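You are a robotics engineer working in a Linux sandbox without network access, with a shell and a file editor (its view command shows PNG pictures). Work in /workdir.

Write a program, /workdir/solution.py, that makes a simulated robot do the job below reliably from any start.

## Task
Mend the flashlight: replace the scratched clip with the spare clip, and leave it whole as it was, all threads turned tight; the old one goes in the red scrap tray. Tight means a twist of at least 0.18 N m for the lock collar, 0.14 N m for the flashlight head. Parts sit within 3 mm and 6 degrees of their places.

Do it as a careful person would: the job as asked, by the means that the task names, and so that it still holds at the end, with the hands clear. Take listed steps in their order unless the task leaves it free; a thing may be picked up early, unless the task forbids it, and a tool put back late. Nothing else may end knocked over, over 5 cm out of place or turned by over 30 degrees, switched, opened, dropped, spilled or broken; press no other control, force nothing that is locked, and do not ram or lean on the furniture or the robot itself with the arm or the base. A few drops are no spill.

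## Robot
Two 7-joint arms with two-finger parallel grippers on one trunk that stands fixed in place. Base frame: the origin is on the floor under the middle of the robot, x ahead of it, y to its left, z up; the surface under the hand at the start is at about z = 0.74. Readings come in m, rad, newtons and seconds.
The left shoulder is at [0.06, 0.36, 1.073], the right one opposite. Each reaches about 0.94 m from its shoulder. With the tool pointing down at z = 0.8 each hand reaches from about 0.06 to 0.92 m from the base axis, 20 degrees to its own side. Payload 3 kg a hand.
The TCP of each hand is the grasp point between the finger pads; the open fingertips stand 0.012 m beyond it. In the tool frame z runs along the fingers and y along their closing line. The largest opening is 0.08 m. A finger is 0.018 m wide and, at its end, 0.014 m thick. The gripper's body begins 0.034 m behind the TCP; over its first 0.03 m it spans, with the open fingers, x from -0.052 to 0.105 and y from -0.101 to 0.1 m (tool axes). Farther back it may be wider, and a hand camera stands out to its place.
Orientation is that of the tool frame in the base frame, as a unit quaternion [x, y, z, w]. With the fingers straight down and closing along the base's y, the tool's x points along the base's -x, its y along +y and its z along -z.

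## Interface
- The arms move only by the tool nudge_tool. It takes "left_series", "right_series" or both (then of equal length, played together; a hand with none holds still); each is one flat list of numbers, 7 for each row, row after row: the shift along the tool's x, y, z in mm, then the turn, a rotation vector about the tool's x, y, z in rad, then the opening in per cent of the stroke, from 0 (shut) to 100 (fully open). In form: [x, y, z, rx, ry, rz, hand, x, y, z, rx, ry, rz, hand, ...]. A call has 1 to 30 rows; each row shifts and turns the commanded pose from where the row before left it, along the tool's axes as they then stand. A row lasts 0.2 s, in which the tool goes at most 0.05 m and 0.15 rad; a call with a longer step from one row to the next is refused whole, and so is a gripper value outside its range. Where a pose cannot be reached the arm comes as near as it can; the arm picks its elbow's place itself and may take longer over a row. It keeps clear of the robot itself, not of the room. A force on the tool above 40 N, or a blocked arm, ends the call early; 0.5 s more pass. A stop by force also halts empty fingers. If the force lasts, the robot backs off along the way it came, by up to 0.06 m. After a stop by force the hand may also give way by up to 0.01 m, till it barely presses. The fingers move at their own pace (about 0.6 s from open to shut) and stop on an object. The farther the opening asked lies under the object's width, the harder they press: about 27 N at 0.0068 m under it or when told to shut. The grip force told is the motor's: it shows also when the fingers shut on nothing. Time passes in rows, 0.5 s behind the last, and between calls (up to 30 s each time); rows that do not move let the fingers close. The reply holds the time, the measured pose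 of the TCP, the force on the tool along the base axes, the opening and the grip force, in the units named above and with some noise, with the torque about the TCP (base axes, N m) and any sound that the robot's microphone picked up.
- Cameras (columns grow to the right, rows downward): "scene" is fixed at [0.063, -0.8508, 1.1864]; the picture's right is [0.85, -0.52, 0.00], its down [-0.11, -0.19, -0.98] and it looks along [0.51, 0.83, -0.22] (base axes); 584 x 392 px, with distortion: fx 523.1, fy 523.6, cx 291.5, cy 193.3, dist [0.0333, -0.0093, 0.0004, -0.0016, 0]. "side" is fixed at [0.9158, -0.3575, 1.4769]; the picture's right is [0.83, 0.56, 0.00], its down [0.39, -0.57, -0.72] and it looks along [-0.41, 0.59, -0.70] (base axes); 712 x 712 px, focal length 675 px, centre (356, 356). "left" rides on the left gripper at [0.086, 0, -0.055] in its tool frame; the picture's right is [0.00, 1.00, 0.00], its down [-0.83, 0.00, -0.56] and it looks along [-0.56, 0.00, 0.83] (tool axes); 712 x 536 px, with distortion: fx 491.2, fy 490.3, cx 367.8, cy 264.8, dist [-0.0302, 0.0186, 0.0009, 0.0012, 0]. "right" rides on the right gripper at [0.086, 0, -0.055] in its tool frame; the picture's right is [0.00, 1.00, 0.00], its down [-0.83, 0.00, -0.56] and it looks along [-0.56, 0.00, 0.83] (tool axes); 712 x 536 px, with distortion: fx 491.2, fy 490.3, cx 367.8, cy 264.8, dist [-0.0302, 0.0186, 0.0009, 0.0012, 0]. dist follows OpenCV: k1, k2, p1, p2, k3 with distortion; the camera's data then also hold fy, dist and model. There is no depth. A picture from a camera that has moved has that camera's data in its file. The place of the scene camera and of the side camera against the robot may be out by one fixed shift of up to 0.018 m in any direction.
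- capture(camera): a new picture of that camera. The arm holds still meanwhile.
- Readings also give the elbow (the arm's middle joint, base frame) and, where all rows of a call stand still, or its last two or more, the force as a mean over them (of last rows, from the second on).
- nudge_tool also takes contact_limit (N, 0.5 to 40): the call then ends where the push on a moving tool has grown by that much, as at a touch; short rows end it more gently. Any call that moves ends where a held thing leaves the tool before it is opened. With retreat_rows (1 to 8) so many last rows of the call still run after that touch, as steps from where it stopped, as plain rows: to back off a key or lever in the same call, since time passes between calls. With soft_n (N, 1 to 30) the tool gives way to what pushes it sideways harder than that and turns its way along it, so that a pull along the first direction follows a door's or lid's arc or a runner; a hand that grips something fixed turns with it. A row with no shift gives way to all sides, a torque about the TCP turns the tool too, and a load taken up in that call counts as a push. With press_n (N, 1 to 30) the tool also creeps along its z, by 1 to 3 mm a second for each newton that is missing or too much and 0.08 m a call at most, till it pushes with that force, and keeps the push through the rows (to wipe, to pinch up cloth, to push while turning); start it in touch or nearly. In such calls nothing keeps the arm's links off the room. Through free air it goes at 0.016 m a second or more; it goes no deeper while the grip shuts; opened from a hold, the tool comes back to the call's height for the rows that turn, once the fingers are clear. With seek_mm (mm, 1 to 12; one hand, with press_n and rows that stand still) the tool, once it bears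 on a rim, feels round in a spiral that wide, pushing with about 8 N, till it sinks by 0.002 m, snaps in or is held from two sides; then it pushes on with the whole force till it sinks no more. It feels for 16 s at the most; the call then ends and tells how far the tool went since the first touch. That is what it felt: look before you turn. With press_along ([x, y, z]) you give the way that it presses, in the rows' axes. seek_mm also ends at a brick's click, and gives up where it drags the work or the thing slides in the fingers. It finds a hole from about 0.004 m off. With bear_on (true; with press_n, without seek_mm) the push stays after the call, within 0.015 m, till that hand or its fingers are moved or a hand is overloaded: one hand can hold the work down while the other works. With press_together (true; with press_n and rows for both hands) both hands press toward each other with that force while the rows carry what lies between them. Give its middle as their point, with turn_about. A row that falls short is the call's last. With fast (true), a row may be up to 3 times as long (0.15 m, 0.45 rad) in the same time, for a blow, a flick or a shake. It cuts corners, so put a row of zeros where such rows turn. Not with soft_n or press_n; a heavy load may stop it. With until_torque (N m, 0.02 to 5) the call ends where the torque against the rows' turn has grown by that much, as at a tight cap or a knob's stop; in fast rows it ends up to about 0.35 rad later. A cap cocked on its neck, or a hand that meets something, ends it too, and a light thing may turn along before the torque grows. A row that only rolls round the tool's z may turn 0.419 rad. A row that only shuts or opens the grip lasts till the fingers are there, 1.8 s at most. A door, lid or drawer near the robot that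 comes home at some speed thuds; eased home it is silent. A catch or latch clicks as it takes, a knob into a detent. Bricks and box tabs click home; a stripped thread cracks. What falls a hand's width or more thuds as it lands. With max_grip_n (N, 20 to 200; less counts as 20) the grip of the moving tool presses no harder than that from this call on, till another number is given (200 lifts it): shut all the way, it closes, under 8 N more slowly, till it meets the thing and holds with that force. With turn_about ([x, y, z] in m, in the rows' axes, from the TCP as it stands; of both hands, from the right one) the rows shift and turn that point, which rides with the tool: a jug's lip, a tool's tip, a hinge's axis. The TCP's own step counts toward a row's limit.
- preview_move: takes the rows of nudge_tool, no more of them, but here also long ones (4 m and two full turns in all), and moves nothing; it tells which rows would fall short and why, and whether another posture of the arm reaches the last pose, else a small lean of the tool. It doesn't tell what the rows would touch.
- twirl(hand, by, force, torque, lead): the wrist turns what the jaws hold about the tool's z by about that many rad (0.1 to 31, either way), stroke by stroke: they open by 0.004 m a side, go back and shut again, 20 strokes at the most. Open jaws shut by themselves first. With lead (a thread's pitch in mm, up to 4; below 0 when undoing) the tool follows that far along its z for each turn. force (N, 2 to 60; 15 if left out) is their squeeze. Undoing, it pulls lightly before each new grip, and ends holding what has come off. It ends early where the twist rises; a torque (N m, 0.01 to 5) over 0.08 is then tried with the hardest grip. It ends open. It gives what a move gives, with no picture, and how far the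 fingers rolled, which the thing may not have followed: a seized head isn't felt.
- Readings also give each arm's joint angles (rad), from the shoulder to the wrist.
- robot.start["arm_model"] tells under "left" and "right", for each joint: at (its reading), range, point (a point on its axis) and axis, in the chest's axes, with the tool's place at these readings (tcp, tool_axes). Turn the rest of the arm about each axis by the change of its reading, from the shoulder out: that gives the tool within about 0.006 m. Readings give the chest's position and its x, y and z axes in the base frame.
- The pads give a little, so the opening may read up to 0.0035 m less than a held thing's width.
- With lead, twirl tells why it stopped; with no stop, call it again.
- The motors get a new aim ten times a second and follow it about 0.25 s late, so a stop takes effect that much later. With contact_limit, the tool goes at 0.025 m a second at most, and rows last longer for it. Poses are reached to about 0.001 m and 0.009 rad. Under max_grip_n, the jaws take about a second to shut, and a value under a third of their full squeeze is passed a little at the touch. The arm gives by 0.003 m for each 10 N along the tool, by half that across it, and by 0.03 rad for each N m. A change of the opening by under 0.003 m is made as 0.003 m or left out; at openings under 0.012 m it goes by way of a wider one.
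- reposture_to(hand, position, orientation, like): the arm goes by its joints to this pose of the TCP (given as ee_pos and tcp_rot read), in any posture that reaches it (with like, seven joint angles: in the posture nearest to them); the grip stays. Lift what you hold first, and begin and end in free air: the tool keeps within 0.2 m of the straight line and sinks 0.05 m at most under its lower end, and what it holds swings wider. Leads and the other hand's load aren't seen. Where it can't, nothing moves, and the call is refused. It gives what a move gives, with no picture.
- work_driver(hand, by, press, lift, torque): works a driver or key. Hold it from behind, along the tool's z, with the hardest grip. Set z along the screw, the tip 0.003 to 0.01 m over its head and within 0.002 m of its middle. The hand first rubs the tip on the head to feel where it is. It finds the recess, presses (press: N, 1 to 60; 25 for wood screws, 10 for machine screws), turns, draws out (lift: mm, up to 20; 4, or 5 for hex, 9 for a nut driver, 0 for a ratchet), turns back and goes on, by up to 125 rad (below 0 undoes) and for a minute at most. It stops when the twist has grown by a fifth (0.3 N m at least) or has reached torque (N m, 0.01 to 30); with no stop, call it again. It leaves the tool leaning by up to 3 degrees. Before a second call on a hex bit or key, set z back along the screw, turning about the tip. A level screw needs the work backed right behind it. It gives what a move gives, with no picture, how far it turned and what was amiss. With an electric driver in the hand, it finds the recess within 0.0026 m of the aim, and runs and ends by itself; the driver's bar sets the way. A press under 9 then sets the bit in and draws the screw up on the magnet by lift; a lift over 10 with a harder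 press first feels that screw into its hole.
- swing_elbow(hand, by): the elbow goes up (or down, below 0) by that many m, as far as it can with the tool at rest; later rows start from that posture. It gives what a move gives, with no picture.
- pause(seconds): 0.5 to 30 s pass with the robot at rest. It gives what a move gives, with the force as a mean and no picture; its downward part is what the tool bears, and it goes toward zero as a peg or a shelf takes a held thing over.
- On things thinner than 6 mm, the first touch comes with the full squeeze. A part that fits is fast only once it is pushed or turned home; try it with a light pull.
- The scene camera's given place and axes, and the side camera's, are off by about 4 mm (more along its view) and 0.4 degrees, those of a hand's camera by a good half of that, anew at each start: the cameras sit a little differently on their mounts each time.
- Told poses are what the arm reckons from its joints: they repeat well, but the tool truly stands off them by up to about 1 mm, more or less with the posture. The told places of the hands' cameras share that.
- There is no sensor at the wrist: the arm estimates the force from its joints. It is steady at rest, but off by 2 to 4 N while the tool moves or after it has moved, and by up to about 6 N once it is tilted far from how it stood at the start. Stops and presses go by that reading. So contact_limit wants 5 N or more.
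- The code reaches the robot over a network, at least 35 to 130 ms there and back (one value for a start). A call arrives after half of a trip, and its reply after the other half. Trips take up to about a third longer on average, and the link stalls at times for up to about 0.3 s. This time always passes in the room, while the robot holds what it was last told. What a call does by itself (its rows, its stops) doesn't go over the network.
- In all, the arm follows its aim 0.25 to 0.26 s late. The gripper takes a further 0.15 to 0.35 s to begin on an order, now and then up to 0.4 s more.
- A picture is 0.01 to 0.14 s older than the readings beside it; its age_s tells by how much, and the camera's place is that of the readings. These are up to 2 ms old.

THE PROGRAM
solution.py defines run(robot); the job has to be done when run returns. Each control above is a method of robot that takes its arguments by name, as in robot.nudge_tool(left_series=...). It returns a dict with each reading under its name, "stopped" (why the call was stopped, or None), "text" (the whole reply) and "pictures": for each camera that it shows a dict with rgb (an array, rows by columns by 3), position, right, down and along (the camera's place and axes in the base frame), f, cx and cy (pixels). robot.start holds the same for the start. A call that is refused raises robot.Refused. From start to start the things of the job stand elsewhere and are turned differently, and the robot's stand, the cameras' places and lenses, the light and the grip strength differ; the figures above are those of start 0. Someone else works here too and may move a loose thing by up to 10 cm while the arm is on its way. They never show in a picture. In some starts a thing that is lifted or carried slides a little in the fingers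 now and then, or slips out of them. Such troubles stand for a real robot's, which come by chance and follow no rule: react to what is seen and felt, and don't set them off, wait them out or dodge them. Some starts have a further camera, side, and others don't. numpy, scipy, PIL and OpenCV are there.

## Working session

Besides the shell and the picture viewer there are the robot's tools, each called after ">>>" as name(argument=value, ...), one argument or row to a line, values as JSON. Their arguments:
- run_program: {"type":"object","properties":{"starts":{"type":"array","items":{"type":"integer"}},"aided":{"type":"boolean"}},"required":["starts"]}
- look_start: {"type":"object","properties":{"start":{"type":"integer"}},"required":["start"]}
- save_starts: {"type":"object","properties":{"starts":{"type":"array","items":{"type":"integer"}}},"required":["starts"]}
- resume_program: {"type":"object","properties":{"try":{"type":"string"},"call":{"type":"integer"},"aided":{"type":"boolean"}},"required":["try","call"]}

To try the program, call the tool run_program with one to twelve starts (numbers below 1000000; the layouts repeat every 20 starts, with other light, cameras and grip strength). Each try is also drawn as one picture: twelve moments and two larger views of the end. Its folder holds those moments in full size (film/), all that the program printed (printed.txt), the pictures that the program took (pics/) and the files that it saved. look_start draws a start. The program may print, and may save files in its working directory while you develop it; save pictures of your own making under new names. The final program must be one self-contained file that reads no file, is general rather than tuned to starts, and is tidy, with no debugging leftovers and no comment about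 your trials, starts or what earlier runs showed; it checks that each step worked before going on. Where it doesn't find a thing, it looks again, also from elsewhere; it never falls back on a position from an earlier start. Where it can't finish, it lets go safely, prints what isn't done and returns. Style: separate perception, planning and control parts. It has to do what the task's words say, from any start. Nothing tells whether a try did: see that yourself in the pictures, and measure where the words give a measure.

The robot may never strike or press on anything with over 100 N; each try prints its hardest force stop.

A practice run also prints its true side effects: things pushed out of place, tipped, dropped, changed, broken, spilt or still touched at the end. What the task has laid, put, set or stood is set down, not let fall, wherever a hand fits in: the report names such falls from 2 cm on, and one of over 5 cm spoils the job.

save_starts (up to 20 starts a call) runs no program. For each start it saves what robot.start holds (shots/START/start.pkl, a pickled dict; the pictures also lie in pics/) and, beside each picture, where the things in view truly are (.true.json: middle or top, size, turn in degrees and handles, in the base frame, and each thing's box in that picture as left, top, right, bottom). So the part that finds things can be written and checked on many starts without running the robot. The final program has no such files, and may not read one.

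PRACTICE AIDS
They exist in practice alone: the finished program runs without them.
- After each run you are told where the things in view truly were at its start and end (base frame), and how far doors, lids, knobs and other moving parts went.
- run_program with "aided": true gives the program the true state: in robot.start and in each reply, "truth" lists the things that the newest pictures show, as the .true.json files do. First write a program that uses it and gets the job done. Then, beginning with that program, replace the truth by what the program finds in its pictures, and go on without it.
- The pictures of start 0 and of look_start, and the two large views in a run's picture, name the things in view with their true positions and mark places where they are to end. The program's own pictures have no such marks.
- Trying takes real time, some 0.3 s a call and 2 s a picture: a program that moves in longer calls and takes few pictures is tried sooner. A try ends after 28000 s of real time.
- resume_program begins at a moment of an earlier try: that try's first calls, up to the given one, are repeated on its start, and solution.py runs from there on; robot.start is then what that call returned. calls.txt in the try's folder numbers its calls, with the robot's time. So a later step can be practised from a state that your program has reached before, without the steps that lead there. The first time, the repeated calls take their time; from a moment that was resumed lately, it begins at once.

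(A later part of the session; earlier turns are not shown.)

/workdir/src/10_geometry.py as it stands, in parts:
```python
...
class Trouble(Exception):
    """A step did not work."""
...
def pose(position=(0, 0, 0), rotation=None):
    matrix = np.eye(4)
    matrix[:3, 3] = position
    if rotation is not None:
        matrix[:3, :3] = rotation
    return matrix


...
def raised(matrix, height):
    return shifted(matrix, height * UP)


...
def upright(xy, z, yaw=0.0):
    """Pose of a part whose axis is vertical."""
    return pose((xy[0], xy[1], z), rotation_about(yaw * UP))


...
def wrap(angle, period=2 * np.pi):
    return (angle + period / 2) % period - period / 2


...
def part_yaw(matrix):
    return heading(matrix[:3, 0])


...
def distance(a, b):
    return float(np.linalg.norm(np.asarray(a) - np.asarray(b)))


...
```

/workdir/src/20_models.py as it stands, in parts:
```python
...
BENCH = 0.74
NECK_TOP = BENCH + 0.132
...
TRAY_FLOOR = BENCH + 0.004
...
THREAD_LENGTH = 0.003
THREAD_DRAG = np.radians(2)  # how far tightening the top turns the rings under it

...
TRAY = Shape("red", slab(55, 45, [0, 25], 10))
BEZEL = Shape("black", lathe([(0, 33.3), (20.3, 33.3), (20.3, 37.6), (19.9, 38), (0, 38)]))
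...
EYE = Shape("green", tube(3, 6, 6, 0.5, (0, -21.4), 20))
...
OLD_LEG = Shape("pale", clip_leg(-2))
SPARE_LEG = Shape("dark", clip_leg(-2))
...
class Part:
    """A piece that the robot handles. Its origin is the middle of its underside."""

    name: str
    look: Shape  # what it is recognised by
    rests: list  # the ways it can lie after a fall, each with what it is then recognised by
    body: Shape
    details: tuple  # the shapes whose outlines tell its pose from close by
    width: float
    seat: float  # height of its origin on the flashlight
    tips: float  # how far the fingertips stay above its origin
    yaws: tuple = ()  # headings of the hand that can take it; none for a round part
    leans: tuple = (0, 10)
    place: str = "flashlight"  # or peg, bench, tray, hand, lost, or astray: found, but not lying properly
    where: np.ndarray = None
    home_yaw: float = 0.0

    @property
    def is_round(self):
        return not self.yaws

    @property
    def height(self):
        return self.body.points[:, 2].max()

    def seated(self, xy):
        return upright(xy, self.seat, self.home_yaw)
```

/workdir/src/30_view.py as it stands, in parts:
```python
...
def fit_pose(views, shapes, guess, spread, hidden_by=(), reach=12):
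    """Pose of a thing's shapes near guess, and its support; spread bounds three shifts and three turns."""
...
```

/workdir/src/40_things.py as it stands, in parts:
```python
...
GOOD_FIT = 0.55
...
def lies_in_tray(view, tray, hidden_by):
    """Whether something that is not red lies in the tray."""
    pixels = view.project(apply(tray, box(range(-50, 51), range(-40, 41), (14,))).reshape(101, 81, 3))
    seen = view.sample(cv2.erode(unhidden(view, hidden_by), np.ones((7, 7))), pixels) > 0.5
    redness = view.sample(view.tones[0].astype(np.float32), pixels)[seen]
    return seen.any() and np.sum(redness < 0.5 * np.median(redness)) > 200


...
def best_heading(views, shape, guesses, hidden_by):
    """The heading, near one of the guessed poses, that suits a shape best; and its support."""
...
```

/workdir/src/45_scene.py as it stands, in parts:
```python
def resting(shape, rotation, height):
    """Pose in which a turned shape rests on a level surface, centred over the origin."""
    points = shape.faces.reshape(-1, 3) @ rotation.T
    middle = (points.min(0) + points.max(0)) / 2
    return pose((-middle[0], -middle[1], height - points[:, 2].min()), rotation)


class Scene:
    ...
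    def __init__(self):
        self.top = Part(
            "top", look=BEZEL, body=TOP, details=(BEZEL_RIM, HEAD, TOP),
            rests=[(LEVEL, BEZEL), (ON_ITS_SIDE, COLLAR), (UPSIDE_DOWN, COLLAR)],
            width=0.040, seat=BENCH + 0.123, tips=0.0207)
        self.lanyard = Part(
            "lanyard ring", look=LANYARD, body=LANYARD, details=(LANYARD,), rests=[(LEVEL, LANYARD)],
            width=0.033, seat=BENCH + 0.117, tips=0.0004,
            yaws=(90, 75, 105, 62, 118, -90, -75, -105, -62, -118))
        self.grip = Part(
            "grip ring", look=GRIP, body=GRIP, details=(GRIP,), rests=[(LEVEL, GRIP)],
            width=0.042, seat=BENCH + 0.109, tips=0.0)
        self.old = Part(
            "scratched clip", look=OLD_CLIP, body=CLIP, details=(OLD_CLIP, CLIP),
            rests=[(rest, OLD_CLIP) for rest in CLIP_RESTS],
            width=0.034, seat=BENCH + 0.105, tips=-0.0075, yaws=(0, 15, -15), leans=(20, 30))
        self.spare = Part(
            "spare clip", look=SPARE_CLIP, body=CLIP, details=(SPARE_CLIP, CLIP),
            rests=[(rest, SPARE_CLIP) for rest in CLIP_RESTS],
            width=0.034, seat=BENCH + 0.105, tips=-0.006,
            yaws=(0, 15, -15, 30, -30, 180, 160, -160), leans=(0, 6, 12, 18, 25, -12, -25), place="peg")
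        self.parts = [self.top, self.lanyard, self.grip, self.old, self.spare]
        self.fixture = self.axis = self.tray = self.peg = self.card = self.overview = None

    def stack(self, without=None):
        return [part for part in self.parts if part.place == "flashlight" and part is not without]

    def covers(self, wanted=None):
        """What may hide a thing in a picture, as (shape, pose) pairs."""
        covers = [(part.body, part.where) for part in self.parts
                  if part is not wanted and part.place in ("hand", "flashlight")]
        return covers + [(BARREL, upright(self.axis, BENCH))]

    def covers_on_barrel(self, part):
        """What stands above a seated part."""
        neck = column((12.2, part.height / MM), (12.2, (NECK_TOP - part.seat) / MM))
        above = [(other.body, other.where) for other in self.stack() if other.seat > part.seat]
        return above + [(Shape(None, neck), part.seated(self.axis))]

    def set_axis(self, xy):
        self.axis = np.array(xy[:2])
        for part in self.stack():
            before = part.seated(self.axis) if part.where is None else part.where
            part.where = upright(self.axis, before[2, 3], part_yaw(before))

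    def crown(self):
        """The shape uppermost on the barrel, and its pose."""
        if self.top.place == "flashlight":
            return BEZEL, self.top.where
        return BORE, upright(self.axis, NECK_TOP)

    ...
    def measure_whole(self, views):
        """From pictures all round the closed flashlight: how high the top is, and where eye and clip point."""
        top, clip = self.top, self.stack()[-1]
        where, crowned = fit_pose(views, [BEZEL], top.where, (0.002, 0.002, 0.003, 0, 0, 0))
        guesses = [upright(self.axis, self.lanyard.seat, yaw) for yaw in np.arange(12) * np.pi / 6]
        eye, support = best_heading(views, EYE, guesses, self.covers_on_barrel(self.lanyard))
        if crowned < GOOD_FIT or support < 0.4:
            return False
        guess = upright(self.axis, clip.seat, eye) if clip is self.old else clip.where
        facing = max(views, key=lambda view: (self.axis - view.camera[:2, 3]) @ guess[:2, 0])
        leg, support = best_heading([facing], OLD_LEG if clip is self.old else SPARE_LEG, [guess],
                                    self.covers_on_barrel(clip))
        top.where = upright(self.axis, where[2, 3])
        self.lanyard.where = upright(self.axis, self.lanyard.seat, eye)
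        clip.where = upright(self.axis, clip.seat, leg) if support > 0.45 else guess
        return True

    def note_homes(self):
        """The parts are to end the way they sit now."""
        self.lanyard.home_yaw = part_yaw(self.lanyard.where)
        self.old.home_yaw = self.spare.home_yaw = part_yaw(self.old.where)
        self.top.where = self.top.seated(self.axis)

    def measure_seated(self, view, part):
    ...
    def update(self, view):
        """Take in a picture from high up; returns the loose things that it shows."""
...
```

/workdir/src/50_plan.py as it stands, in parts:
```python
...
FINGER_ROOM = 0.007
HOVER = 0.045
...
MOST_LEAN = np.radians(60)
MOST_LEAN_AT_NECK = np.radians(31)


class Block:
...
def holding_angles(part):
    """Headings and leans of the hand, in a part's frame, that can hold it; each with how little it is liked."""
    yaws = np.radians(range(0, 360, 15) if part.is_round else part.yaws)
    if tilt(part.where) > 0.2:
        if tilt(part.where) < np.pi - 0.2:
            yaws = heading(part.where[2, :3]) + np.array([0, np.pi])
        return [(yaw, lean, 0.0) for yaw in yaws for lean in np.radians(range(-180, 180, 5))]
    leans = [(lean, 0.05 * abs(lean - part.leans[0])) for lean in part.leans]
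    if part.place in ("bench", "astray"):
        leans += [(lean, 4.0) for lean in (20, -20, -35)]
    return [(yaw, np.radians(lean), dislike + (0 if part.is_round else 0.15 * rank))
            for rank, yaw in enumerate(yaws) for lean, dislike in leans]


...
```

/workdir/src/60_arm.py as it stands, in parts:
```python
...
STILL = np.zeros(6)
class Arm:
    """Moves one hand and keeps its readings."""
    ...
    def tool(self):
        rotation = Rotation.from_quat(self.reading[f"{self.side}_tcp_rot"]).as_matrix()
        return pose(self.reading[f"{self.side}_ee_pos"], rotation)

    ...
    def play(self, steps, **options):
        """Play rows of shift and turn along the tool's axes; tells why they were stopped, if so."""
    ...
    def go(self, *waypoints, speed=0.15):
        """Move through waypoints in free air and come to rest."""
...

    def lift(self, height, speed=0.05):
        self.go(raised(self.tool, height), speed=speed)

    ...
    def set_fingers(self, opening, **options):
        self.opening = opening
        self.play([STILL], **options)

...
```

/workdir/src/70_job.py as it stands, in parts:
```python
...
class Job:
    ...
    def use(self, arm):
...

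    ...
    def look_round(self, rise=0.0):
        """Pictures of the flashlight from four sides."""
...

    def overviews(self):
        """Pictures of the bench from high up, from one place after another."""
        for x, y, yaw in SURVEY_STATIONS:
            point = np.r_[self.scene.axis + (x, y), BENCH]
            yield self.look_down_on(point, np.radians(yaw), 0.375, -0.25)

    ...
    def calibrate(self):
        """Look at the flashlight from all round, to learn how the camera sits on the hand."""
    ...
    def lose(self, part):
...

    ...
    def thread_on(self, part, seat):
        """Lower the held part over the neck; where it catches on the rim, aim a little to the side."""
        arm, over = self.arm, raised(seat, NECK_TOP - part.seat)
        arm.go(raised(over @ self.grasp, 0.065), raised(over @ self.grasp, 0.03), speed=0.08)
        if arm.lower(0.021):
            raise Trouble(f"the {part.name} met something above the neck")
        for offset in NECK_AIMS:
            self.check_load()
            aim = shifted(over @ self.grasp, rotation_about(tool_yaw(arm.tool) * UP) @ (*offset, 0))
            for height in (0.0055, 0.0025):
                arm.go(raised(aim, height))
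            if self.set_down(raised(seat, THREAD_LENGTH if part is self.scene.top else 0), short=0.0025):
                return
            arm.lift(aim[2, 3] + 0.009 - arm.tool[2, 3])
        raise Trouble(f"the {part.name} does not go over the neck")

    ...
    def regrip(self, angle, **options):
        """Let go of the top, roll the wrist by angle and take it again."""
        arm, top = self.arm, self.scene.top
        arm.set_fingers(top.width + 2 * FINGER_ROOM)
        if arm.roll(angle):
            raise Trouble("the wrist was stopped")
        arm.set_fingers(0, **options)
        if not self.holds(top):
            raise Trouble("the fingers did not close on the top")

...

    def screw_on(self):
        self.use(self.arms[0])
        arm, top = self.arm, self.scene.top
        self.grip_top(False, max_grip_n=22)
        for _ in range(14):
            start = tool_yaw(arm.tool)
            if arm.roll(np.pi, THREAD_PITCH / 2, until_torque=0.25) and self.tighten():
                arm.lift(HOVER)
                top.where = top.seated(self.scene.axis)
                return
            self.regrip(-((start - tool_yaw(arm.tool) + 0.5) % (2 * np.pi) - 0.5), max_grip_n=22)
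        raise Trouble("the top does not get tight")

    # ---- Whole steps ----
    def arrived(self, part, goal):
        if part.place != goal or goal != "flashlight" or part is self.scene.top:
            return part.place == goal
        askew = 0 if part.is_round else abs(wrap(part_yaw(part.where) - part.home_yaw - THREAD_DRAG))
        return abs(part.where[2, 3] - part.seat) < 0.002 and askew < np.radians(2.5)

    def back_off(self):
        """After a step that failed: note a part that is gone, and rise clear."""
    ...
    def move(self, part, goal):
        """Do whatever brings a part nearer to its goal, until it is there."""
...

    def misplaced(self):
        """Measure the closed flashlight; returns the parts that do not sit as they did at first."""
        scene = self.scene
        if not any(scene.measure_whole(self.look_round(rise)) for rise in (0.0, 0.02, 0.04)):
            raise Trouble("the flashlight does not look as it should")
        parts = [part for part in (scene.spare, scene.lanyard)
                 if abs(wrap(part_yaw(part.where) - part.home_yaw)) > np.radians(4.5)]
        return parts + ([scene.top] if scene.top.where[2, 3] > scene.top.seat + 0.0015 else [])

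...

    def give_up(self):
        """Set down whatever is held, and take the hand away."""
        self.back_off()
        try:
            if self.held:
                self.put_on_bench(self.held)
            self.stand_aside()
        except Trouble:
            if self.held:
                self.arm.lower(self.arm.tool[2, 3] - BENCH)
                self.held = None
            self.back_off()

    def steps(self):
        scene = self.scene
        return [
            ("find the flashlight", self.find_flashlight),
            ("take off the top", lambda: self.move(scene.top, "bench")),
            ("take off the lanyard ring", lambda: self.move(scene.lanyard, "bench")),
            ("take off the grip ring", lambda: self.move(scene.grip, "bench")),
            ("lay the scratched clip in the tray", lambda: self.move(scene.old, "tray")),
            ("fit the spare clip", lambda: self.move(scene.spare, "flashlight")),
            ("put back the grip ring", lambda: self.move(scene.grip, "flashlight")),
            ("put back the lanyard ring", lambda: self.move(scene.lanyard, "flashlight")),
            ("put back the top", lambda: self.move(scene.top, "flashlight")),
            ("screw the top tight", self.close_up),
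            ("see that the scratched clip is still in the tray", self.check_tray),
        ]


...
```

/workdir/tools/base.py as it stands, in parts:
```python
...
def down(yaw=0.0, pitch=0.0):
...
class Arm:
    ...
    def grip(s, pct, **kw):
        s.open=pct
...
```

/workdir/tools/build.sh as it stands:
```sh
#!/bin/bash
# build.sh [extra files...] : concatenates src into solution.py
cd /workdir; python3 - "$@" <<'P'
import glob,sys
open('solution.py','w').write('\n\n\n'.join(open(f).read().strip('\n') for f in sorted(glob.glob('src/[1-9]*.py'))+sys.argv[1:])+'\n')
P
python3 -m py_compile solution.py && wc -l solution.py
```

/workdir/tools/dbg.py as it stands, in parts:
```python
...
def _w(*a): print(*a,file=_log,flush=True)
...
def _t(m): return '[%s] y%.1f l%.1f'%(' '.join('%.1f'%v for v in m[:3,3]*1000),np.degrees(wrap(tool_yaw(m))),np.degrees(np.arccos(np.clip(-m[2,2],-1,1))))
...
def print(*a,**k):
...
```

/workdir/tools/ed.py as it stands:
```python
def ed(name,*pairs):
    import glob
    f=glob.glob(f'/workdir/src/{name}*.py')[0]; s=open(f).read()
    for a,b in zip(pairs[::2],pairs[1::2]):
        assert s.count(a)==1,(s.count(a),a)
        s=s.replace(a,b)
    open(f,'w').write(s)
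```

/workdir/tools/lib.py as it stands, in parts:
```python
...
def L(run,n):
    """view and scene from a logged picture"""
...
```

```bash
cd /workdir/tools; python3 - <<'E'
from ed import ed
ed('20','THREAD_DRAG = np.radians(2)','THREAD_DRAG = np.radians(1)')
ed('45','yaws=(90, 75, 105, 62, 118, -90, -75, -105, -62, -118))','yaws=(90, 62, 118, -90, -62, -118))',
 '''        self.old.home_yaw = self.spare.home_yaw = part_yaw(self.old.where)
        self.top.where = self.top.seated(self.axis)
''','''        self.old.home_yaw = self.spare.home_yaw = self.grip.home_yaw = part_yaw(self.old.where)
        for part in self.stack():
            part.where = part.seated(self.axis)
''')
ed('50','''    yaws = np.radians(range(0, 360, 15) if part.is_round else part.yaws)
''','''    yaws = np.radians(FLATS if part.is_round else part.yaws)
''','''MOST_LEAN_AT_NECK = np.radians(31)
''','''MOST_LEAN_AT_NECK = np.radians(31)
FLATS = range(15, 360, 30)  # the grip ring has twelve; taken by its corners, it turns in the fingers
''')
ed('60','''    def lift(self, height, speed=0.05):
''','''    def line_up(self, aim):
        """Come to rest just above a pose.

        The arm stops up to a millimetre off, and corrects that only in the course of a longer move.
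        """
        for height in (0.003, 0.006) * 4:
            self.go(raised(aim, height))
            if distance(self.tool[:2, 3], aim[:2, 3]) < 0.0005:
                return

    def lift(self, height, speed=0.05):
''')
ed('70','''            for height in (0.0055, 0.0025):
                arm.go(raised(aim, height))
''','''            arm.line_up(aim)
''','''    def screw_on(self):
        self.use(self.arms[0])''','''    def screw_on(self):
        """Tells whether the top got tight."""
        self.use(self.arms[0])''','''                top.where = top.seated(self.axis)
                return
'''.replace('self.axis','self.scene.axis'),'''                top.where = top.seated(self.scene.axis)
                return True
''','''        raise Trouble("the top does not get tight")
''','''        arm.set_fingers(top.width + 2 * FINGER_ROOM)
        arm.lift(HOVER)
        return False
''')
s=open('/workdir/src/70_job.py').read()
a=s.index('    def misplaced(self):'); b=s.index('    def give_up(self):')
s=s[:a]+'''    def is_closed(self):
        """Measure the flashlight from all round; tells whether the top is all the way down."""
        scene = self.scene
        if not any(scene.measure_whole(self.look_round(rise)) for rise in (0.0, 0.02, 0.04)):
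            raise Trouble("the flashlight does not look as it should")
        return scene.top.where[2, 3] < scene.top.seat + THREAD_LENGTH / 2

    def close_up(self):
        """Screw the top tight; if its thread does not take, set it on anew."""
        for _ in range(4):
            try:
                if self.screw_on() and self.is_closed():
                    return
                self.move(self.scene.top, "bench")
            except Trouble as trouble:
                print(f"Trying again: {trouble}.")
                self.back_off()
            self.move(self.scene.top, "flashlight")
        raise Trouble("the flashlight does not close")

'''+s[b:]
open('/workdir/src/70_job.py','w').write(s)
E
cat > t33.py <<'E'
from lib import *
import lib
for d in sorted(glob.glob('/workdir/runs/02[134]_start*')):
    run=d[14:]; groups=[]; cur=[]
    for l in open(d+'/log.txt'):
        if ' look v' in l:
            if 'look_round' in l or '<calibrate' in l: cur.append(int(l.split()[1][1:]))
            if len(cur)==4: groups.append(cur); cur=[]
    out=[]
    for g in groups:
        views=[L(run,n)[0] for n in g]
        if views[0].d['parts'][0][0]!='flashlight': continue
        _,sc=L(run,g[0])
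        if g is groups[0]:
            ch,fx,cp,sup=calibrate(views,sc.fixture,*sc.crown()); sc.set_axis(cp[:,3])
            for w in views: w.camera=w.camera@ch
        else: sup=0
        where,crowned=fit_pose(views,[BEZEL],sc.top.where,(0.002,0.002,0.003,0,0,0))
        guesses=[upright(sc.axis,sc.lanyard.seat,yaw) for yaw in np.arange(12)*np.pi/6]
        eye,support=best_heading(views,EYE,guesses,sc.covers_on_barrel(sc.lanyard))
        clip=sc.stack()[-1]; guess=upright(sc.axis,clip.seat,eye)
        facing=max(views,key=lambda view:(sc.axis-view.camera[:2,3])@guess[:2,0])
        leg,ls=best_heading([facing],OLD_LEG if clip is sc.old else SPARE_LEG,[guess],sc.covers_on_barrel(clip))
        out.append('cal %.2f crown %.2f z %.1f eye %.1f (%.2f) leg %.1f (%.2f)'%(sup,crowned,where[2,3]*1000,np.degrees(eye),support,np.degrees(leg),ls))
    print(run,' | '.join(out))
E
python3 t33.py
```

```text
021_start10 
021_start11 
021_start12 
021_start13 
021_start14 
021_start15 
021_start17 
021_start2 
021_start6 
021_start7 
021_start8 
021_start9 
023_start21 cal 0.89 crown 0.91 z 863.0 eye 0.8 (0.85) leg 0.7 (0.70)
023_start22 cal 0.89 crown 0.91 z 863.0 eye 0.2 (0.87) leg 0.1 (0.98)
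023_start23 cal 0.90 crown 0.91 z 863.1 eye 1.0 (0.88) leg 1.1 (0.71)
023_start24 cal 0.89 crown 0.90 z 863.0 eye 0.4 (0.86) leg 0.0 (0.44)
023_start25 cal 0.90 crown 0.90 z 862.9 eye 0.9 (0.82) leg 1.0 (0.67)
023_start26 cal 0.91 crown 0.93 z 863.0 eye 0.5 (0.88) leg 0.9 (0.55)
023_start27 cal 0.90 crown 0.91 z 863.0 eye 0.5 (0.89) leg 0.2 (0.92)
023_start28 cal 0.91 crown 0.92 z 863.0 eye 0.2 (0.90) leg 1.1 (0.66)
023_start29 cal 0.89 crown 0.89 z 862.9 eye 0.4 (0.83) leg 0.0 (0.97)
023_start30 cal 0.90 crown 0.91 z 862.9 eye 0.0 (0.89) leg 1.3 (0.71)
023_start31 cal 0.91 crown 0.93 z 863.0 eye 0.5 (0.86) leg 0.1 (0.58)
023_start32 cal 0.87 crown 0.88 z 863.0 eye 0.1 (0.83) leg 0.9 (0.62)
024_start21 cal 0.89 crown 0.90 z 863.0 eye 0.8 (0.88) leg 0.7 (0.69) | cal 0.00 crown 0.89 z 862.9 eye 4.0 (0.27) leg -2.7 (0.43) | cal 0.00 crown 0.89 z 862.8 eye 4.3 (0.45) leg -2.3 (0.56)
024_start26 cal 0.91 crown 0.93 z 863.0 eye 0.5 (0.78) leg 1.0 (0.62) | cal 0.00 crown 0.92 z 862.9 eye 6.2 (0.79) leg 3.8 (0.55)
024_start27 cal 0.90 crown 0.91 z 863.0 eye 0.5 (0.85) leg 0.2 (0.95) | cal 0.00 crown 0.88 z 862.9 eye 1.1 (0.84) leg -0.9 (0.75)
024_start28 cal 0.91 crown 0.91 z 863.0 eye 0.1 (0.95) leg 1.0 (0.66) | cal 0.00 crown 0.92 z 862.9 eye -0.9 (0.84) leg 2.4 (0.51)
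```

```bash
cd /workdir/tools; python3 - <<'E'
from ed import ed
ed('45','''        guesses = [upright(self.axis, self.lanyard.seat, yaw) for yaw in np.arange(12) * np.pi / 6]
        eye, support = best_heading(views, EYE, guesses, self.covers_on_barrel(self.lanyard))
        if crowned < GOOD_FIT or support < 0.4:
            return False
''','''        if crowned < GOOD_FIT:
            return False
        self.set_axis(where[:, 3])
        guesses = [upright(self.axis, self.lanyard.seat, yaw) for yaw in np.arange(12) * np.pi / 6]
        eye, support = best_heading(views, EYE, guesses, self.covers_on_barrel(self.lanyard))
        if support < 0.4:
            return False
''')
ed('70','''    def give_up(self):''','''    def check_headings(self):
        for part in (self.scene.spare, self.scene.lanyard):
            if abs(part.askew) > np.radians(6):
                raise Trouble(f"tightening has turned the {part.name} by {np.degrees(part.askew):.0f} degrees")

    def give_up(self):''',
'''        askew = 0 if part.is_round else abs(wrap(part_yaw(part.where) - part.home_yaw - THREAD_DRAG))
        return abs(part.where[2, 3] - part.seat) < 0.002 and askew < np.radians(2.5)
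''','''        return abs(part.where[2, 3] - part.seat) < 0.002 and abs(part.askew - THREAD_DRAG) < np.radians(2.5)
''','''            ("see that the scratched clip is still in the tray", self.check_tray),
''','''            ("see that the scratched clip is still in the tray", self.check_tray),
            ("see that clip and lanyard eye point as they did", self.check_headings),
''')
ed('20','''    def seated(self, xy):''','''    @property
    def askew(self):
        return 0.0 if self.is_round else wrap(part_yaw(self.where) - self.home_yaw)

    def seated(self, xy):''')
s=open('t33.py').read().replace("        guesses=[upright(sc.axis,sc.lanyard","        sc.set_axis(where[:,3])\n        guesses=[upright(sc.axis,sc.lanyard").replace('02[134]','024'); open('t33.py','w').write(s)
E
python3 t33.py; cd ..; grep -n "measure_seated\|locate\|find_part ('top'" runs/024_start26/log.txt | head -12 | cut -c1-150;  sed -n 95,125p runs/024_start26/log.txt | cut -c1-160
```

```text
024_start21 cal 0.89 crown 0.90 z 863.0 eye 0.8 (0.92) leg 0.8 (0.69) | cal 0.00 crown 0.89 z 862.9 eye 1.5 (0.85) leg 0.6 (0.58) | cal 0.00 crown 0.89 z 862.8 eye 2.5 (0.75) leg 0.0 (0.64)
024_start26 cal 0.91 crown 0.93 z 863.0 eye 0.4 (0.78) leg 1.0 (0.62) | cal 0.00 crown 0.92 z 862.9 eye 4.7 (0.81) leg 2.7 (0.58)
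024_start27 cal 0.90 crown 0.91 z 863.0 eye 0.4 (0.85) leg 0.2 (0.95) | cal 0.00 crown 0.88 z 862.9 eye 1.0 (0.90) leg -1.1 (0.75)
024_start28 cal 0.91 crown 0.91 z 863.0 eye 0.1 (0.95) leg 1.0 (0.66) | cal 0.00 crown 0.92 z 862.9 eye -0.7 (0.89) leg 1.1 (0.49)
25:      measure_seated ('top', '[605.7 20.1 863.0] y0.0 t0.0')
68:      measure_seated ('top', False)
79:      locate ('top', '[552.5 108.9 739.8] y-0.6 t0.5', 0.86)
82:      find_part ('top', '[551.2 107.8 740.0] y-0.6 t0.0')
90:      measure_seated ('lanyard ring', '[605.6 20.3 857.0] y-0.1 t0.0')
105:      find_part ('top', '[551.5 107.8 740.0] y-0.6 t0.0')
113:      measure_seated ('lanyard ring', '[605.9 19.8 857.0] y0.1 t0.0')
133:      find_part ('top', '[551.5 107.7 740.0] y-0.6 t0.0')
142:      measure_seated ('grip ring', '[605.9 19.5 849.0] y0.4 t0.0')
162:      find_part ('top', '[551.5 107.8 740.0] y-0.6 t0.0')
183:      measure_seated ('scratched clip', '[604.4 20.0 842.6] y0.2 t0.0')
204:      find_part ('top', '[552.0 108.7 740.0] y-0.6 t0.0')
      look v016 #68 comes_off<take 
#69 t127 l lift<comes_off<take [605.3 20.7 876.9] y-90.2 l0.2 gap33.9 G45 Fz -1.6 Tz -0.03  
      look v017 #70 comes_off<take 
#71 t129 l lift<comes_off<take [604.8 20.5 869.9] y-90.2 l0.1 gap33.9 G45 Fz 0.6 Tz 0.13  
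      comes_off ('lanyard ring', False)
PRINT Trying again: the barrel rises with the lanyard ring.
#72 t130 l set_fingers<back_off [604.9 20.6 869.9] y-90.2 l0.1 gap55.8 G0 Fz 1.0 Tz 0.11  
#73 t132 l retreat<back_off [605.1 20.8 929.5] y-90.2 l0.2 gap55.8 G0 Fz 0.9 Tz 0.28  
#74 t136 l travel<look_down_on<overviews<survey<take [516.2 -9.7 1115.0] y-0.2 l14.3 gap55.8 G0 Fz -0.1 Tz 0.05  
      look v018 #75 look_down_on<overviews<survey<take 
      find_part ('top', '[551.5 107.8 740.0] y-0.6 t0.0')
      measure_leg (False, '[549.8 -112.6 816.0] y4.1 t0.0')
      find_part ('spare clip', '[549.8 -112.6 816.0] y4.1 t0.0')
      find_tray [689.4 -5.5 740.0] y99.5 t0.0
      plan_pick ('lanyard ring', 'left', '[-0.0 0.0 13.2] y-90.0 l0.0', 'world', '[605.6 20.3 870.2] y-90.1 l0.0')
#76 t141 l travel<look_down_on<inspect<take [604.9 20.3 925.9] y-89.8 l0.3 gap55.8 G0 Fz 0.3 Tz 0.15  
      look v019 #77 look_down_on<inspect<take 
      measure_axis (True, array([605.7,  19.9]))
      measure_seated ('lanyard ring', '[605.9 19.8 857.0] y0.1 t0.0')
#78 t143 l travel<close_on<take [606.7 19.2 915.5] y-89.8 l0.2 gap46.9 G0 Fz 0.5 Tz 0.06  
#79 t145 l lower<close_on<take [606.5 19.1 873.1] y-89.8 l0.2 gap46.9 G0 Fz -0.4 Tz 0.16  
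#80 t146 l close_on<take [606.5 20.3 870.3] y-89.8 l0.2 gap46.9 G0 Fz 1.3 Tz 0.07  
#81 t148 l set_fingers<close_on<take [606.4 20.4 870.7] y-89.8 l0.1 gap32.3 G45 Fz 1.3 Tz 0.2  
      look v020 #82 comes_off<take 
#83 t149 l lift<comes_off<take [606.0 20.5 878.5] y-89.8 l0.1 gap32.3 G45 Fz 0.3 Tz -0.16  
      look v021 #84 comes_off<take 
      comes_off ('lanyard ring', True)
#85 t151 l lift<take [606.2 20.4 897.5] y-89.8 l0.1 gap32.3 G45 Fz 0.8 Tz -0.1  
      choose_place ('bench', '[446.1 61.3 740.0] y90.0 t0.1', 'tool', '[445.5 61.3 753.7] y0.0 l0.1')
#86 t156 l travel<hover_over<put_on_bench<put [444.8 62.0 813.6] y-0.3 l0.0 gap32.3 G45 Fz 0.2 Tz 0.16  
      look v022 #87 check_load<hover_over<put_on_bench<put lanyard ring [0.45, 0.062, 0.803] y-1.0 t0
```

```bash
cd /workdir/tools; cat > inject.py <<'E'
# ---- development: let parts go at random moments ----
_SEED,_CHANCE=1,{'top':.35,'lanyard ring':.25,'grip ring':.25,'scratched clip':.6,'spare clip':.6}
_st=dict(rng=None,held=None,rows=None,done=set())
_follow=Arm.follow
def _f(arm,path,rests=0,**o):
    j=_job[0]
    if j.held is not _st['held']:
        _st['held']=j.held; _st['rows']=None
        if j.held is not None:
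            if _st['rng'] is None: _st['rng']=np.random.default_rng(_SEED+int(abs(j.scene.axis[0]*1e7+j.scene.axis[1]*1e8))%100000)
            key=(j.held.name,j.scene.spare.place=='flashlight')
            if key not in _st['done'] and _st['rng'].random()<_CHANCE[j.held.name]: _st['rows']=int(_st['rng'].integers(4,45))
            _st['done'].add(key)
    if _st['rows'] is not None:
        if _st['rows']<len(path):
            k=_st['rows']; _st['rows']=None
            r=_follow(arm,path[:k+1],0,**o)
            arm.set_fingers(arm.gap+.005); arm.play([STILL]); arm.set_fingers(0)
            _w('INJECT',j.held.name,_t(arm.tool))
            return 'the held thing left the tool (injected)'
        _st['rows']-=len(path)
    return _follow(arm,path,rests,**o)
Arm.follow=_f
E
python3 - <<'E'
from ed import ed
ed('70','''        scene = self.scene
        neck = np.r_[scene.axis, NECK_TOP]
''','''        scene = self.scene
        if part is scene.old and self.tray_is_filled():
            part.place, part.where = "tray", scene.tray @ resting(part.body, part.rests[0][0], TRAY_FLOOR - BENCH)
            return
        neck = np.r_[scene.axis, NECK_TOP]
''','''    def check_tray(self):
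        scene = self.scene
        for view in self.overviews():
            if TRAY in scene.update(view) and lies_in_tray(view, scene.tray, scene.covers()):
                return
        self.lose(scene.old)
''','''    def tray_is_filled(self):
        scene = self.scene
        views = (view for view in self.overviews() if TRAY in scene.update(view))
        return any(lies_in_tray(view, scene.tray, scene.covers()) for view in islice(views, 3))

    def check_tray(self):
        if not self.tray_is_filled():
            self.lose(self.scene.old)
''','''"""Find a lost part: on the barrel, on the peg, or wherever the bench shows something like it."""''','''"""Find a lost part: in the tray, on the barrel, on the peg, or wherever something looks like it."""''')
ed('10','from functools import cached_property\n','from functools import cached_property\nfrom itertools import islice\n')
E
cd ..; tools/build.sh tools/dbg.py tools/inject.py
```

```text
1962 solution.py
```

>>> run_program(
  starts=[0,3,4,5,10,13],
  aided=true,
)

```text
start 0: the program ran to its end; ended at 447 s after 262 calls; force stops 0; side effects: none; picture: runs/025_start0/film.png
truly, at the start (base frame, m): flashlight barrel middle [0.705, 0.17, 0.809], turned -90.0 degrees; spare clip middle [0.731, 0.042, 0.79], turned -112.0 degrees; grip ring middle [0.705, 0.17, 0.853], turned -90.0 degrees; lanyard ring middle [0.705, 0.165, 0.86], turned -90.0 degrees; lamp module middle [0.705, 0.17, 0.879], turned -90.0 degrees; lock collar middle [0.705, 0.17, 0.871], turned -90.0 degrees; flashlight head middle [0.705, 0.17, 0.887], turned -90.0 degrees; scratched clip middle [0.703, 0.17, 0.819], turned -90.0 degrees; red scrap tray top [0.61, 0.02, 0.744], turned -90.0 degrees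; scrap tray middle [0.61, 0.02, 0.752], turned -90.0 degrees; clip peg middle [0.733, 0.041, 0.781], turned -112.0 degrees; plinth middle [0.83, -0.225, 0.754], turned -97.0 degrees
truly, at the end (base frame, m): flashlight barrel middle [0.705, 0.17, 0.809], turned -91.0 degrees; spare clip middle [0.704, 0.17, 0.819], turned -89.0 degrees; grip ring middle [0.705, 0.169, 0.853], turned -91.0 degrees; lanyard ring middle [0.705, 0.165, 0.86], turned -89.0 degrees; lamp module middle [0.705, 0.17, 0.879], turned 23.0 degrees; lock collar middle [0.705, 0.17, 0.871], turned 23.0 degrees; flashlight head middle [0.705, 0.17, 0.887], turned 23.0 degrees; scratched clip middle [0.618, 0.021, 0.746], turned 90.0 degrees; red scrap tray top [0.61, 0.02, 0.744], turned -90.0 degrees; clip peg middle [0.732, 0.041, 0.781], turned -112.0 degrees; scrap tray middle [0.61, 0.02, 0.752], turned -90.0 degrees; leaflet middle [0.911, 0.063, 0.873], turned -91.0 degrees
The flashlight is mended.

start 3: the program ran to its end; ended at 611 s after 332 calls; force stops 0; side effects: none; picture: runs/025_start3/film.png
truly, at the start (base frame, m): flashlight barrel middle [0.755, 0.07, 0.809], turned -90.0 degrees; spare clip middle [0.773, -0.165, 0.79], turned -66.0 degrees; grip ring middle [0.755, 0.07, 0.853], turned -90.0 degrees; lanyard ring middle [0.755, 0.065, 0.86], turned -90.0 degrees; lamp module middle [0.755, 0.07, 0.879], turned -90.0 degrees; lock collar middle [0.755, 0.07, 0.871], turned -90.0 degrees; flashlight head middle [0.755, 0.07, 0.887], turned -90.0 degrees; scratched clip middle [0.753, 0.07, 0.819], turned -90.0 degrees; red scrap tray top [0.66, -0.08, 0.744], turned -90.0 degrees; scrap tray middle [0.66, -0.08, 0.752], turned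 -90.0 degrees; clip peg middle [0.775, -0.165, 0.781], turned -66.0 degrees
truly, at the end (base frame, m): flashlight barrel middle [0.755, 0.07, 0.809], turned -90.0 degrees; spare clip middle [0.754, 0.07, 0.819], turned -87.0 degrees; grip ring middle [0.756, 0.069, 0.853], turned -96.0 degrees; lanyard ring middle [0.104, -0.19, 0.049], turned 113.0 degrees; lamp module middle [0.785, 0.175, 0.756], turned -29.0 degrees; lock collar middle [0.784, 0.176, 0.748], turned -29.0 degrees; flashlight head middle [0.784, 0.176, 0.765], turned -29.0 degrees; scratched clip middle [0.681, -0.093, 0.763], turned -32.0 degrees; red scrap tray top [0.66, -0.08, 0.744], turned -90.0 degrees
Trying again: the left arm was stopped: the held thing left the tool (injected).
Trying again: the scratched clip slipped out.
Trying again: the left arm was stopped: the held thing left the tool (injected).
Trying again: the lanyard ring is nowhere to be seen.
Trying again: the lanyard ring is nowhere to be seen.
Trying again: the lanyard ring is nowhere to be seen.
Trying again: the lanyard ring is nowhere to be seen.
Trying again: the lanyard ring is nowhere to be seen.
Trying again: the lanyard ring is nowhere to be seen.
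Stopped: the lanyard ring is nowhere to be seen. Not done: put back the lanyard ring; put back the top; screw the top tight; see that the scratched clip is still in the tray; see that clip and lanyard eye point as they did.

start 4: the program ran to its end; ended at 494 s after 283 calls; force stops 0; side effects: none; picture: runs/025_start4/film.png
truly, at the start (base frame, m): flashlight barrel middle [0.755, -0.03, 0.809], turned -90.0 degrees; spare clip middle [0.819, -0.199, 0.79], turned -83.0 degrees; grip ring middle [0.755, -0.03, 0.853], turned -90.0 degrees; lanyard ring middle [0.755, -0.035, 0.86], turned -90.0 degrees; lamp module middle [0.755, -0.03, 0.879], turned -90.0 degrees; lock collar middle [0.755, -0.03, 0.871], turned -90.0 degrees; flashlight head middle [0.755, -0.03, 0.887], turned -90.0 degrees; scratched clip middle [0.753, -0.03, 0.819], turned -90.0 degrees; red scrap tray top [0.655, -0.017, 0.744], turned -20.0 degrees
truly, at the end (base frame, m): flashlight barrel middle [0.755, -0.03, 0.809], turned -90.0 degrees; spare clip middle [0.754, -0.03, 0.819], turned -91.0 degrees; grip ring middle [0.755, -0.031, 0.853], turned -89.0 degrees; lanyard ring middle [0.755, -0.036, 0.86], turned -92.0 degrees; lamp module middle [0.755, -0.03, 0.879], turned -98.0 degrees; lock collar middle [0.755, -0.03, 0.871], turned -98.0 degrees; flashlight head middle [0.755, -0.03, 0.887], turned -98.0 degrees; scratched clip middle [0.67, -0.01, 0.746], turned 90.0 degrees; red scrap tray top [0.657, -0.017, 0.744], turned -20.0 degrees; scrap tray middle [0.657, -0.017, 0.752], turned -20.0 degrees; clip peg middle [0.82, -0.199, 0.781], turned -83.0 degrees; leaflet middle [1.008, -0.039, 0.873], turned -85.0 degrees
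The flashlight is mended.

start 5: the program ran to its end; ended at 581 s after 327 calls; force stops 0; side effects: none; picture: runs/025_start5/film.png
truly, at the start (base frame, m): flashlight barrel middle [0.755, 0.02, 0.809], turned -90.0 degrees; spare clip middle [0.805, -0.084, 0.79], turned -65.0 degrees; grip ring middle [0.755, 0.02, 0.853], turned -90.0 degrees; lanyard ring middle [0.755, 0.015, 0.86], turned -90.0 degrees; lamp module middle [0.755, 0.02, 0.879], turned -90.0 degrees; lock collar middle [0.755, 0.02, 0.871], turned -90.0 degrees; flashlight head middle [0.755, 0.02, 0.887], turned -90.0 degrees; scratched clip middle [0.753, 0.02, 0.819], turned -90.0 degrees; red scrap tray top [0.677, -0.073, 0.744], turned 78.0 degrees; scrap tray middle [0.677, -0.073, 0.752], turned 78.0 degrees
truly, at the end (base frame, m): flashlight barrel middle [0.755, 0.02, 0.809], turned -91.0 degrees; spare clip middle [0.752, 0.019, 0.819], turned -89.0 degrees; grip ring middle [0.754, 0.02, 0.853], turned -90.0 degrees; lanyard ring middle [0.755, 0.015, 0.86], turned -90.0 degrees; lamp module middle [0.755, 0.02, 0.879], turned -72.0 degrees; lock collar middle [0.755, 0.02, 0.871], turned -64.0 degrees; flashlight head middle [0.755, 0.02, 0.887], turned -64.0 degrees; scratched clip middle [0.684, -0.073, 0.746], turned 89.0 degrees; red scrap tray top [0.677, -0.073, 0.744], turned 78.0 degrees; scrap tray middle [0.677, -0.073, 0.752], turned 78.0 degrees; clip peg middle [0.807, -0.083, 0.781], turned -65.0 degrees
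Trying again: the left arm was stopped: the held thing left the tool (injected).
Trying again: the left arm was stopped: the held thing left the tool (injected).
The flashlight is mended.

start 10: the program ran to its end; ended at 399 s after 178 calls; force stops 0; side effects: none; picture: runs/025_start10/film.png
truly, at the start (base frame, m): flashlight barrel middle [0.755, 0.07, 0.809], turned -90.0 degrees; spare clip middle [0.81, -0.082, 0.79], turned -103.0 degrees; grip ring middle [0.755, 0.07, 0.853], turned -90.0 degrees; lanyard ring middle [0.755, 0.065, 0.86], turned -90.0 degrees; lamp module middle [0.755, 0.07, 0.879], turned -90.0 degrees; lock collar middle [0.755, 0.07, 0.871], turned -90.0 degrees; flashlight head middle [0.755, 0.07, 0.887], turned -90.0 degrees; scratched clip middle [0.753, 0.07, 0.819], turned -90.0 degrees; red scrap tray top [0.66, -0.08, 0.744], turned -90.0 degrees; short ruler middle [0.857, -0.485, 0.826], turned -90.0 degrees; scrap tray middle [0.66, -0.08, 0.752], turned -90.0 degrees; plinth middle [0.88, -0.325, 0.754], turned -97.0 degrees; clip peg middle [0.812, -0.082, 0.781], turned -103.0 degrees; plinth middle [0.865, -0.395, 0.754], turned -86.0 degrees
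truly, at the end (base frame, m): flashlight barrel middle [0.755, 0.07, 0.809], turned -89.0 degrees; spare clip middle [0.81, -0.082, 0.79], turned -103.0 degrees; grip ring middle [0.755, 0.069, 0.853], turned -89.0 degrees; lanyard ring middle [0.755, 0.064, 0.86], turned -89.0 degrees; lamp module middle [0.602, 0.028, 0.756], turned -97.0 degrees; lock collar middle [0.602, 0.028, 0.748], turned -73.0 degrees; flashlight head middle [0.602, 0.028, 0.765], turned -73.0 degrees; scratched clip middle [0.753, 0.069, 0.819], turned -89.0 degrees; red scrap tray top [0.66, -0.08, 0.744], turned -90.0 degrees; scrap tray middle [0.66, -0.08, 0.752], turned -90.0 degrees; clip peg middle [0.812, -0.082, 0.781], turned -103.0 degrees; leaflet middle [0.988, -0.004, 0.873], turned -84.0 degrees
Trying again: the left arm was stopped: the held thing left the tool (injected).
Trying again: no hand can take the top.
Trying again: there is no free place on the bench.
Trying again: there is no free place on the bench.
Trying again: there is no free place on the bench.
Trying again: there is no free place on the bench.
Trying again: there is no free place on the bench.
Stopped: there is no free place on the bench. Not done: take off the top; take off the lanyard ring; take off the grip ring; lay the scratched clip in the tray; fit the spare clip; put back the grip ring; put back the lanyard ring; put back the top; screw the top tight; see that the scratched clip is still in the tray; see that clip and lanyard eye point as they did.

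start 13: the program ran to its end; ended at 381 s after 207 calls; force stops 0; side effects: lanyard ring on the floor; picture: runs/025_start13/film.png
truly, at the start (base frame, m): flashlight barrel middle [0.755, 0.02, 0.809], turned -90.0 degrees; spare clip middle [0.861, -0.119, 0.79], turned -127.0 degrees; grip ring middle [0.755, 0.02, 0.853], turned -90.0 degrees; lanyard ring middle [0.755, 0.015, 0.86], turned -90.0 degrees; lamp module middle [0.755, 0.02, 0.879], turned -90.0 degrees; lock collar middle [0.755, 0.02, 0.871], turned -90.0 degrees; flashlight head middle [0.755, 0.02, 0.887], turned -90.0 degrees; scratched clip middle [0.753, 0.02, 0.819], turned -90.0 degrees; red scrap tray top [0.716, -0.144, 0.744], turned -99.0 degrees; scrap tray middle [0.716, -0.144, 0.752], turned -99.0 degrees
truly, at the end (base frame, m): flashlight barrel middle [0.755, 0.02, 0.809], turned -90.0 degrees; spare clip middle [0.861, -0.119, 0.79], turned -127.0 degrees; grip ring middle [0.755, 0.02, 0.853], turned -89.0 degrees; lanyard ring middle [0.515, 0.327, 0.003], turned 44.0 degrees; lamp module middle [0.783, 0.127, 0.756], turned -50.0 degrees; lock collar middle [0.783, 0.127, 0.748], turned -50.0 degrees; flashlight head middle [0.783, 0.127, 0.765], turned -50.0 degrees; scratched clip middle [0.753, 0.02, 0.819], turned -89.0 degrees; red scrap tray top [0.716, -0.144, 0.744], turned -99.0 degrees
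Trying again: the left arm was stopped: the held thing left the tool (injected).
Trying again: the lanyard ring is nowhere to be seen.
Trying again: the lanyard ring is nowhere to be seen.
Trying again: the lanyard ring is nowhere to be seen.
Trying again: the lanyard ring is nowhere to be seen.
Trying again: the lanyard ring is nowhere to be seen.
Trying again: the lanyard ring is nowhere to be seen.
Stopped: the lanyard ring is nowhere to be seen. Not done: take off the lanyard ring; take off the grip ring; lay the scratched clip in the tray; fit the spare clip; put back the grip ring; put back the lanyard ring; put back the top; screw the top tight; see that the scratched clip is still in the tray; see that clip and lanyard eye point as they did.
```

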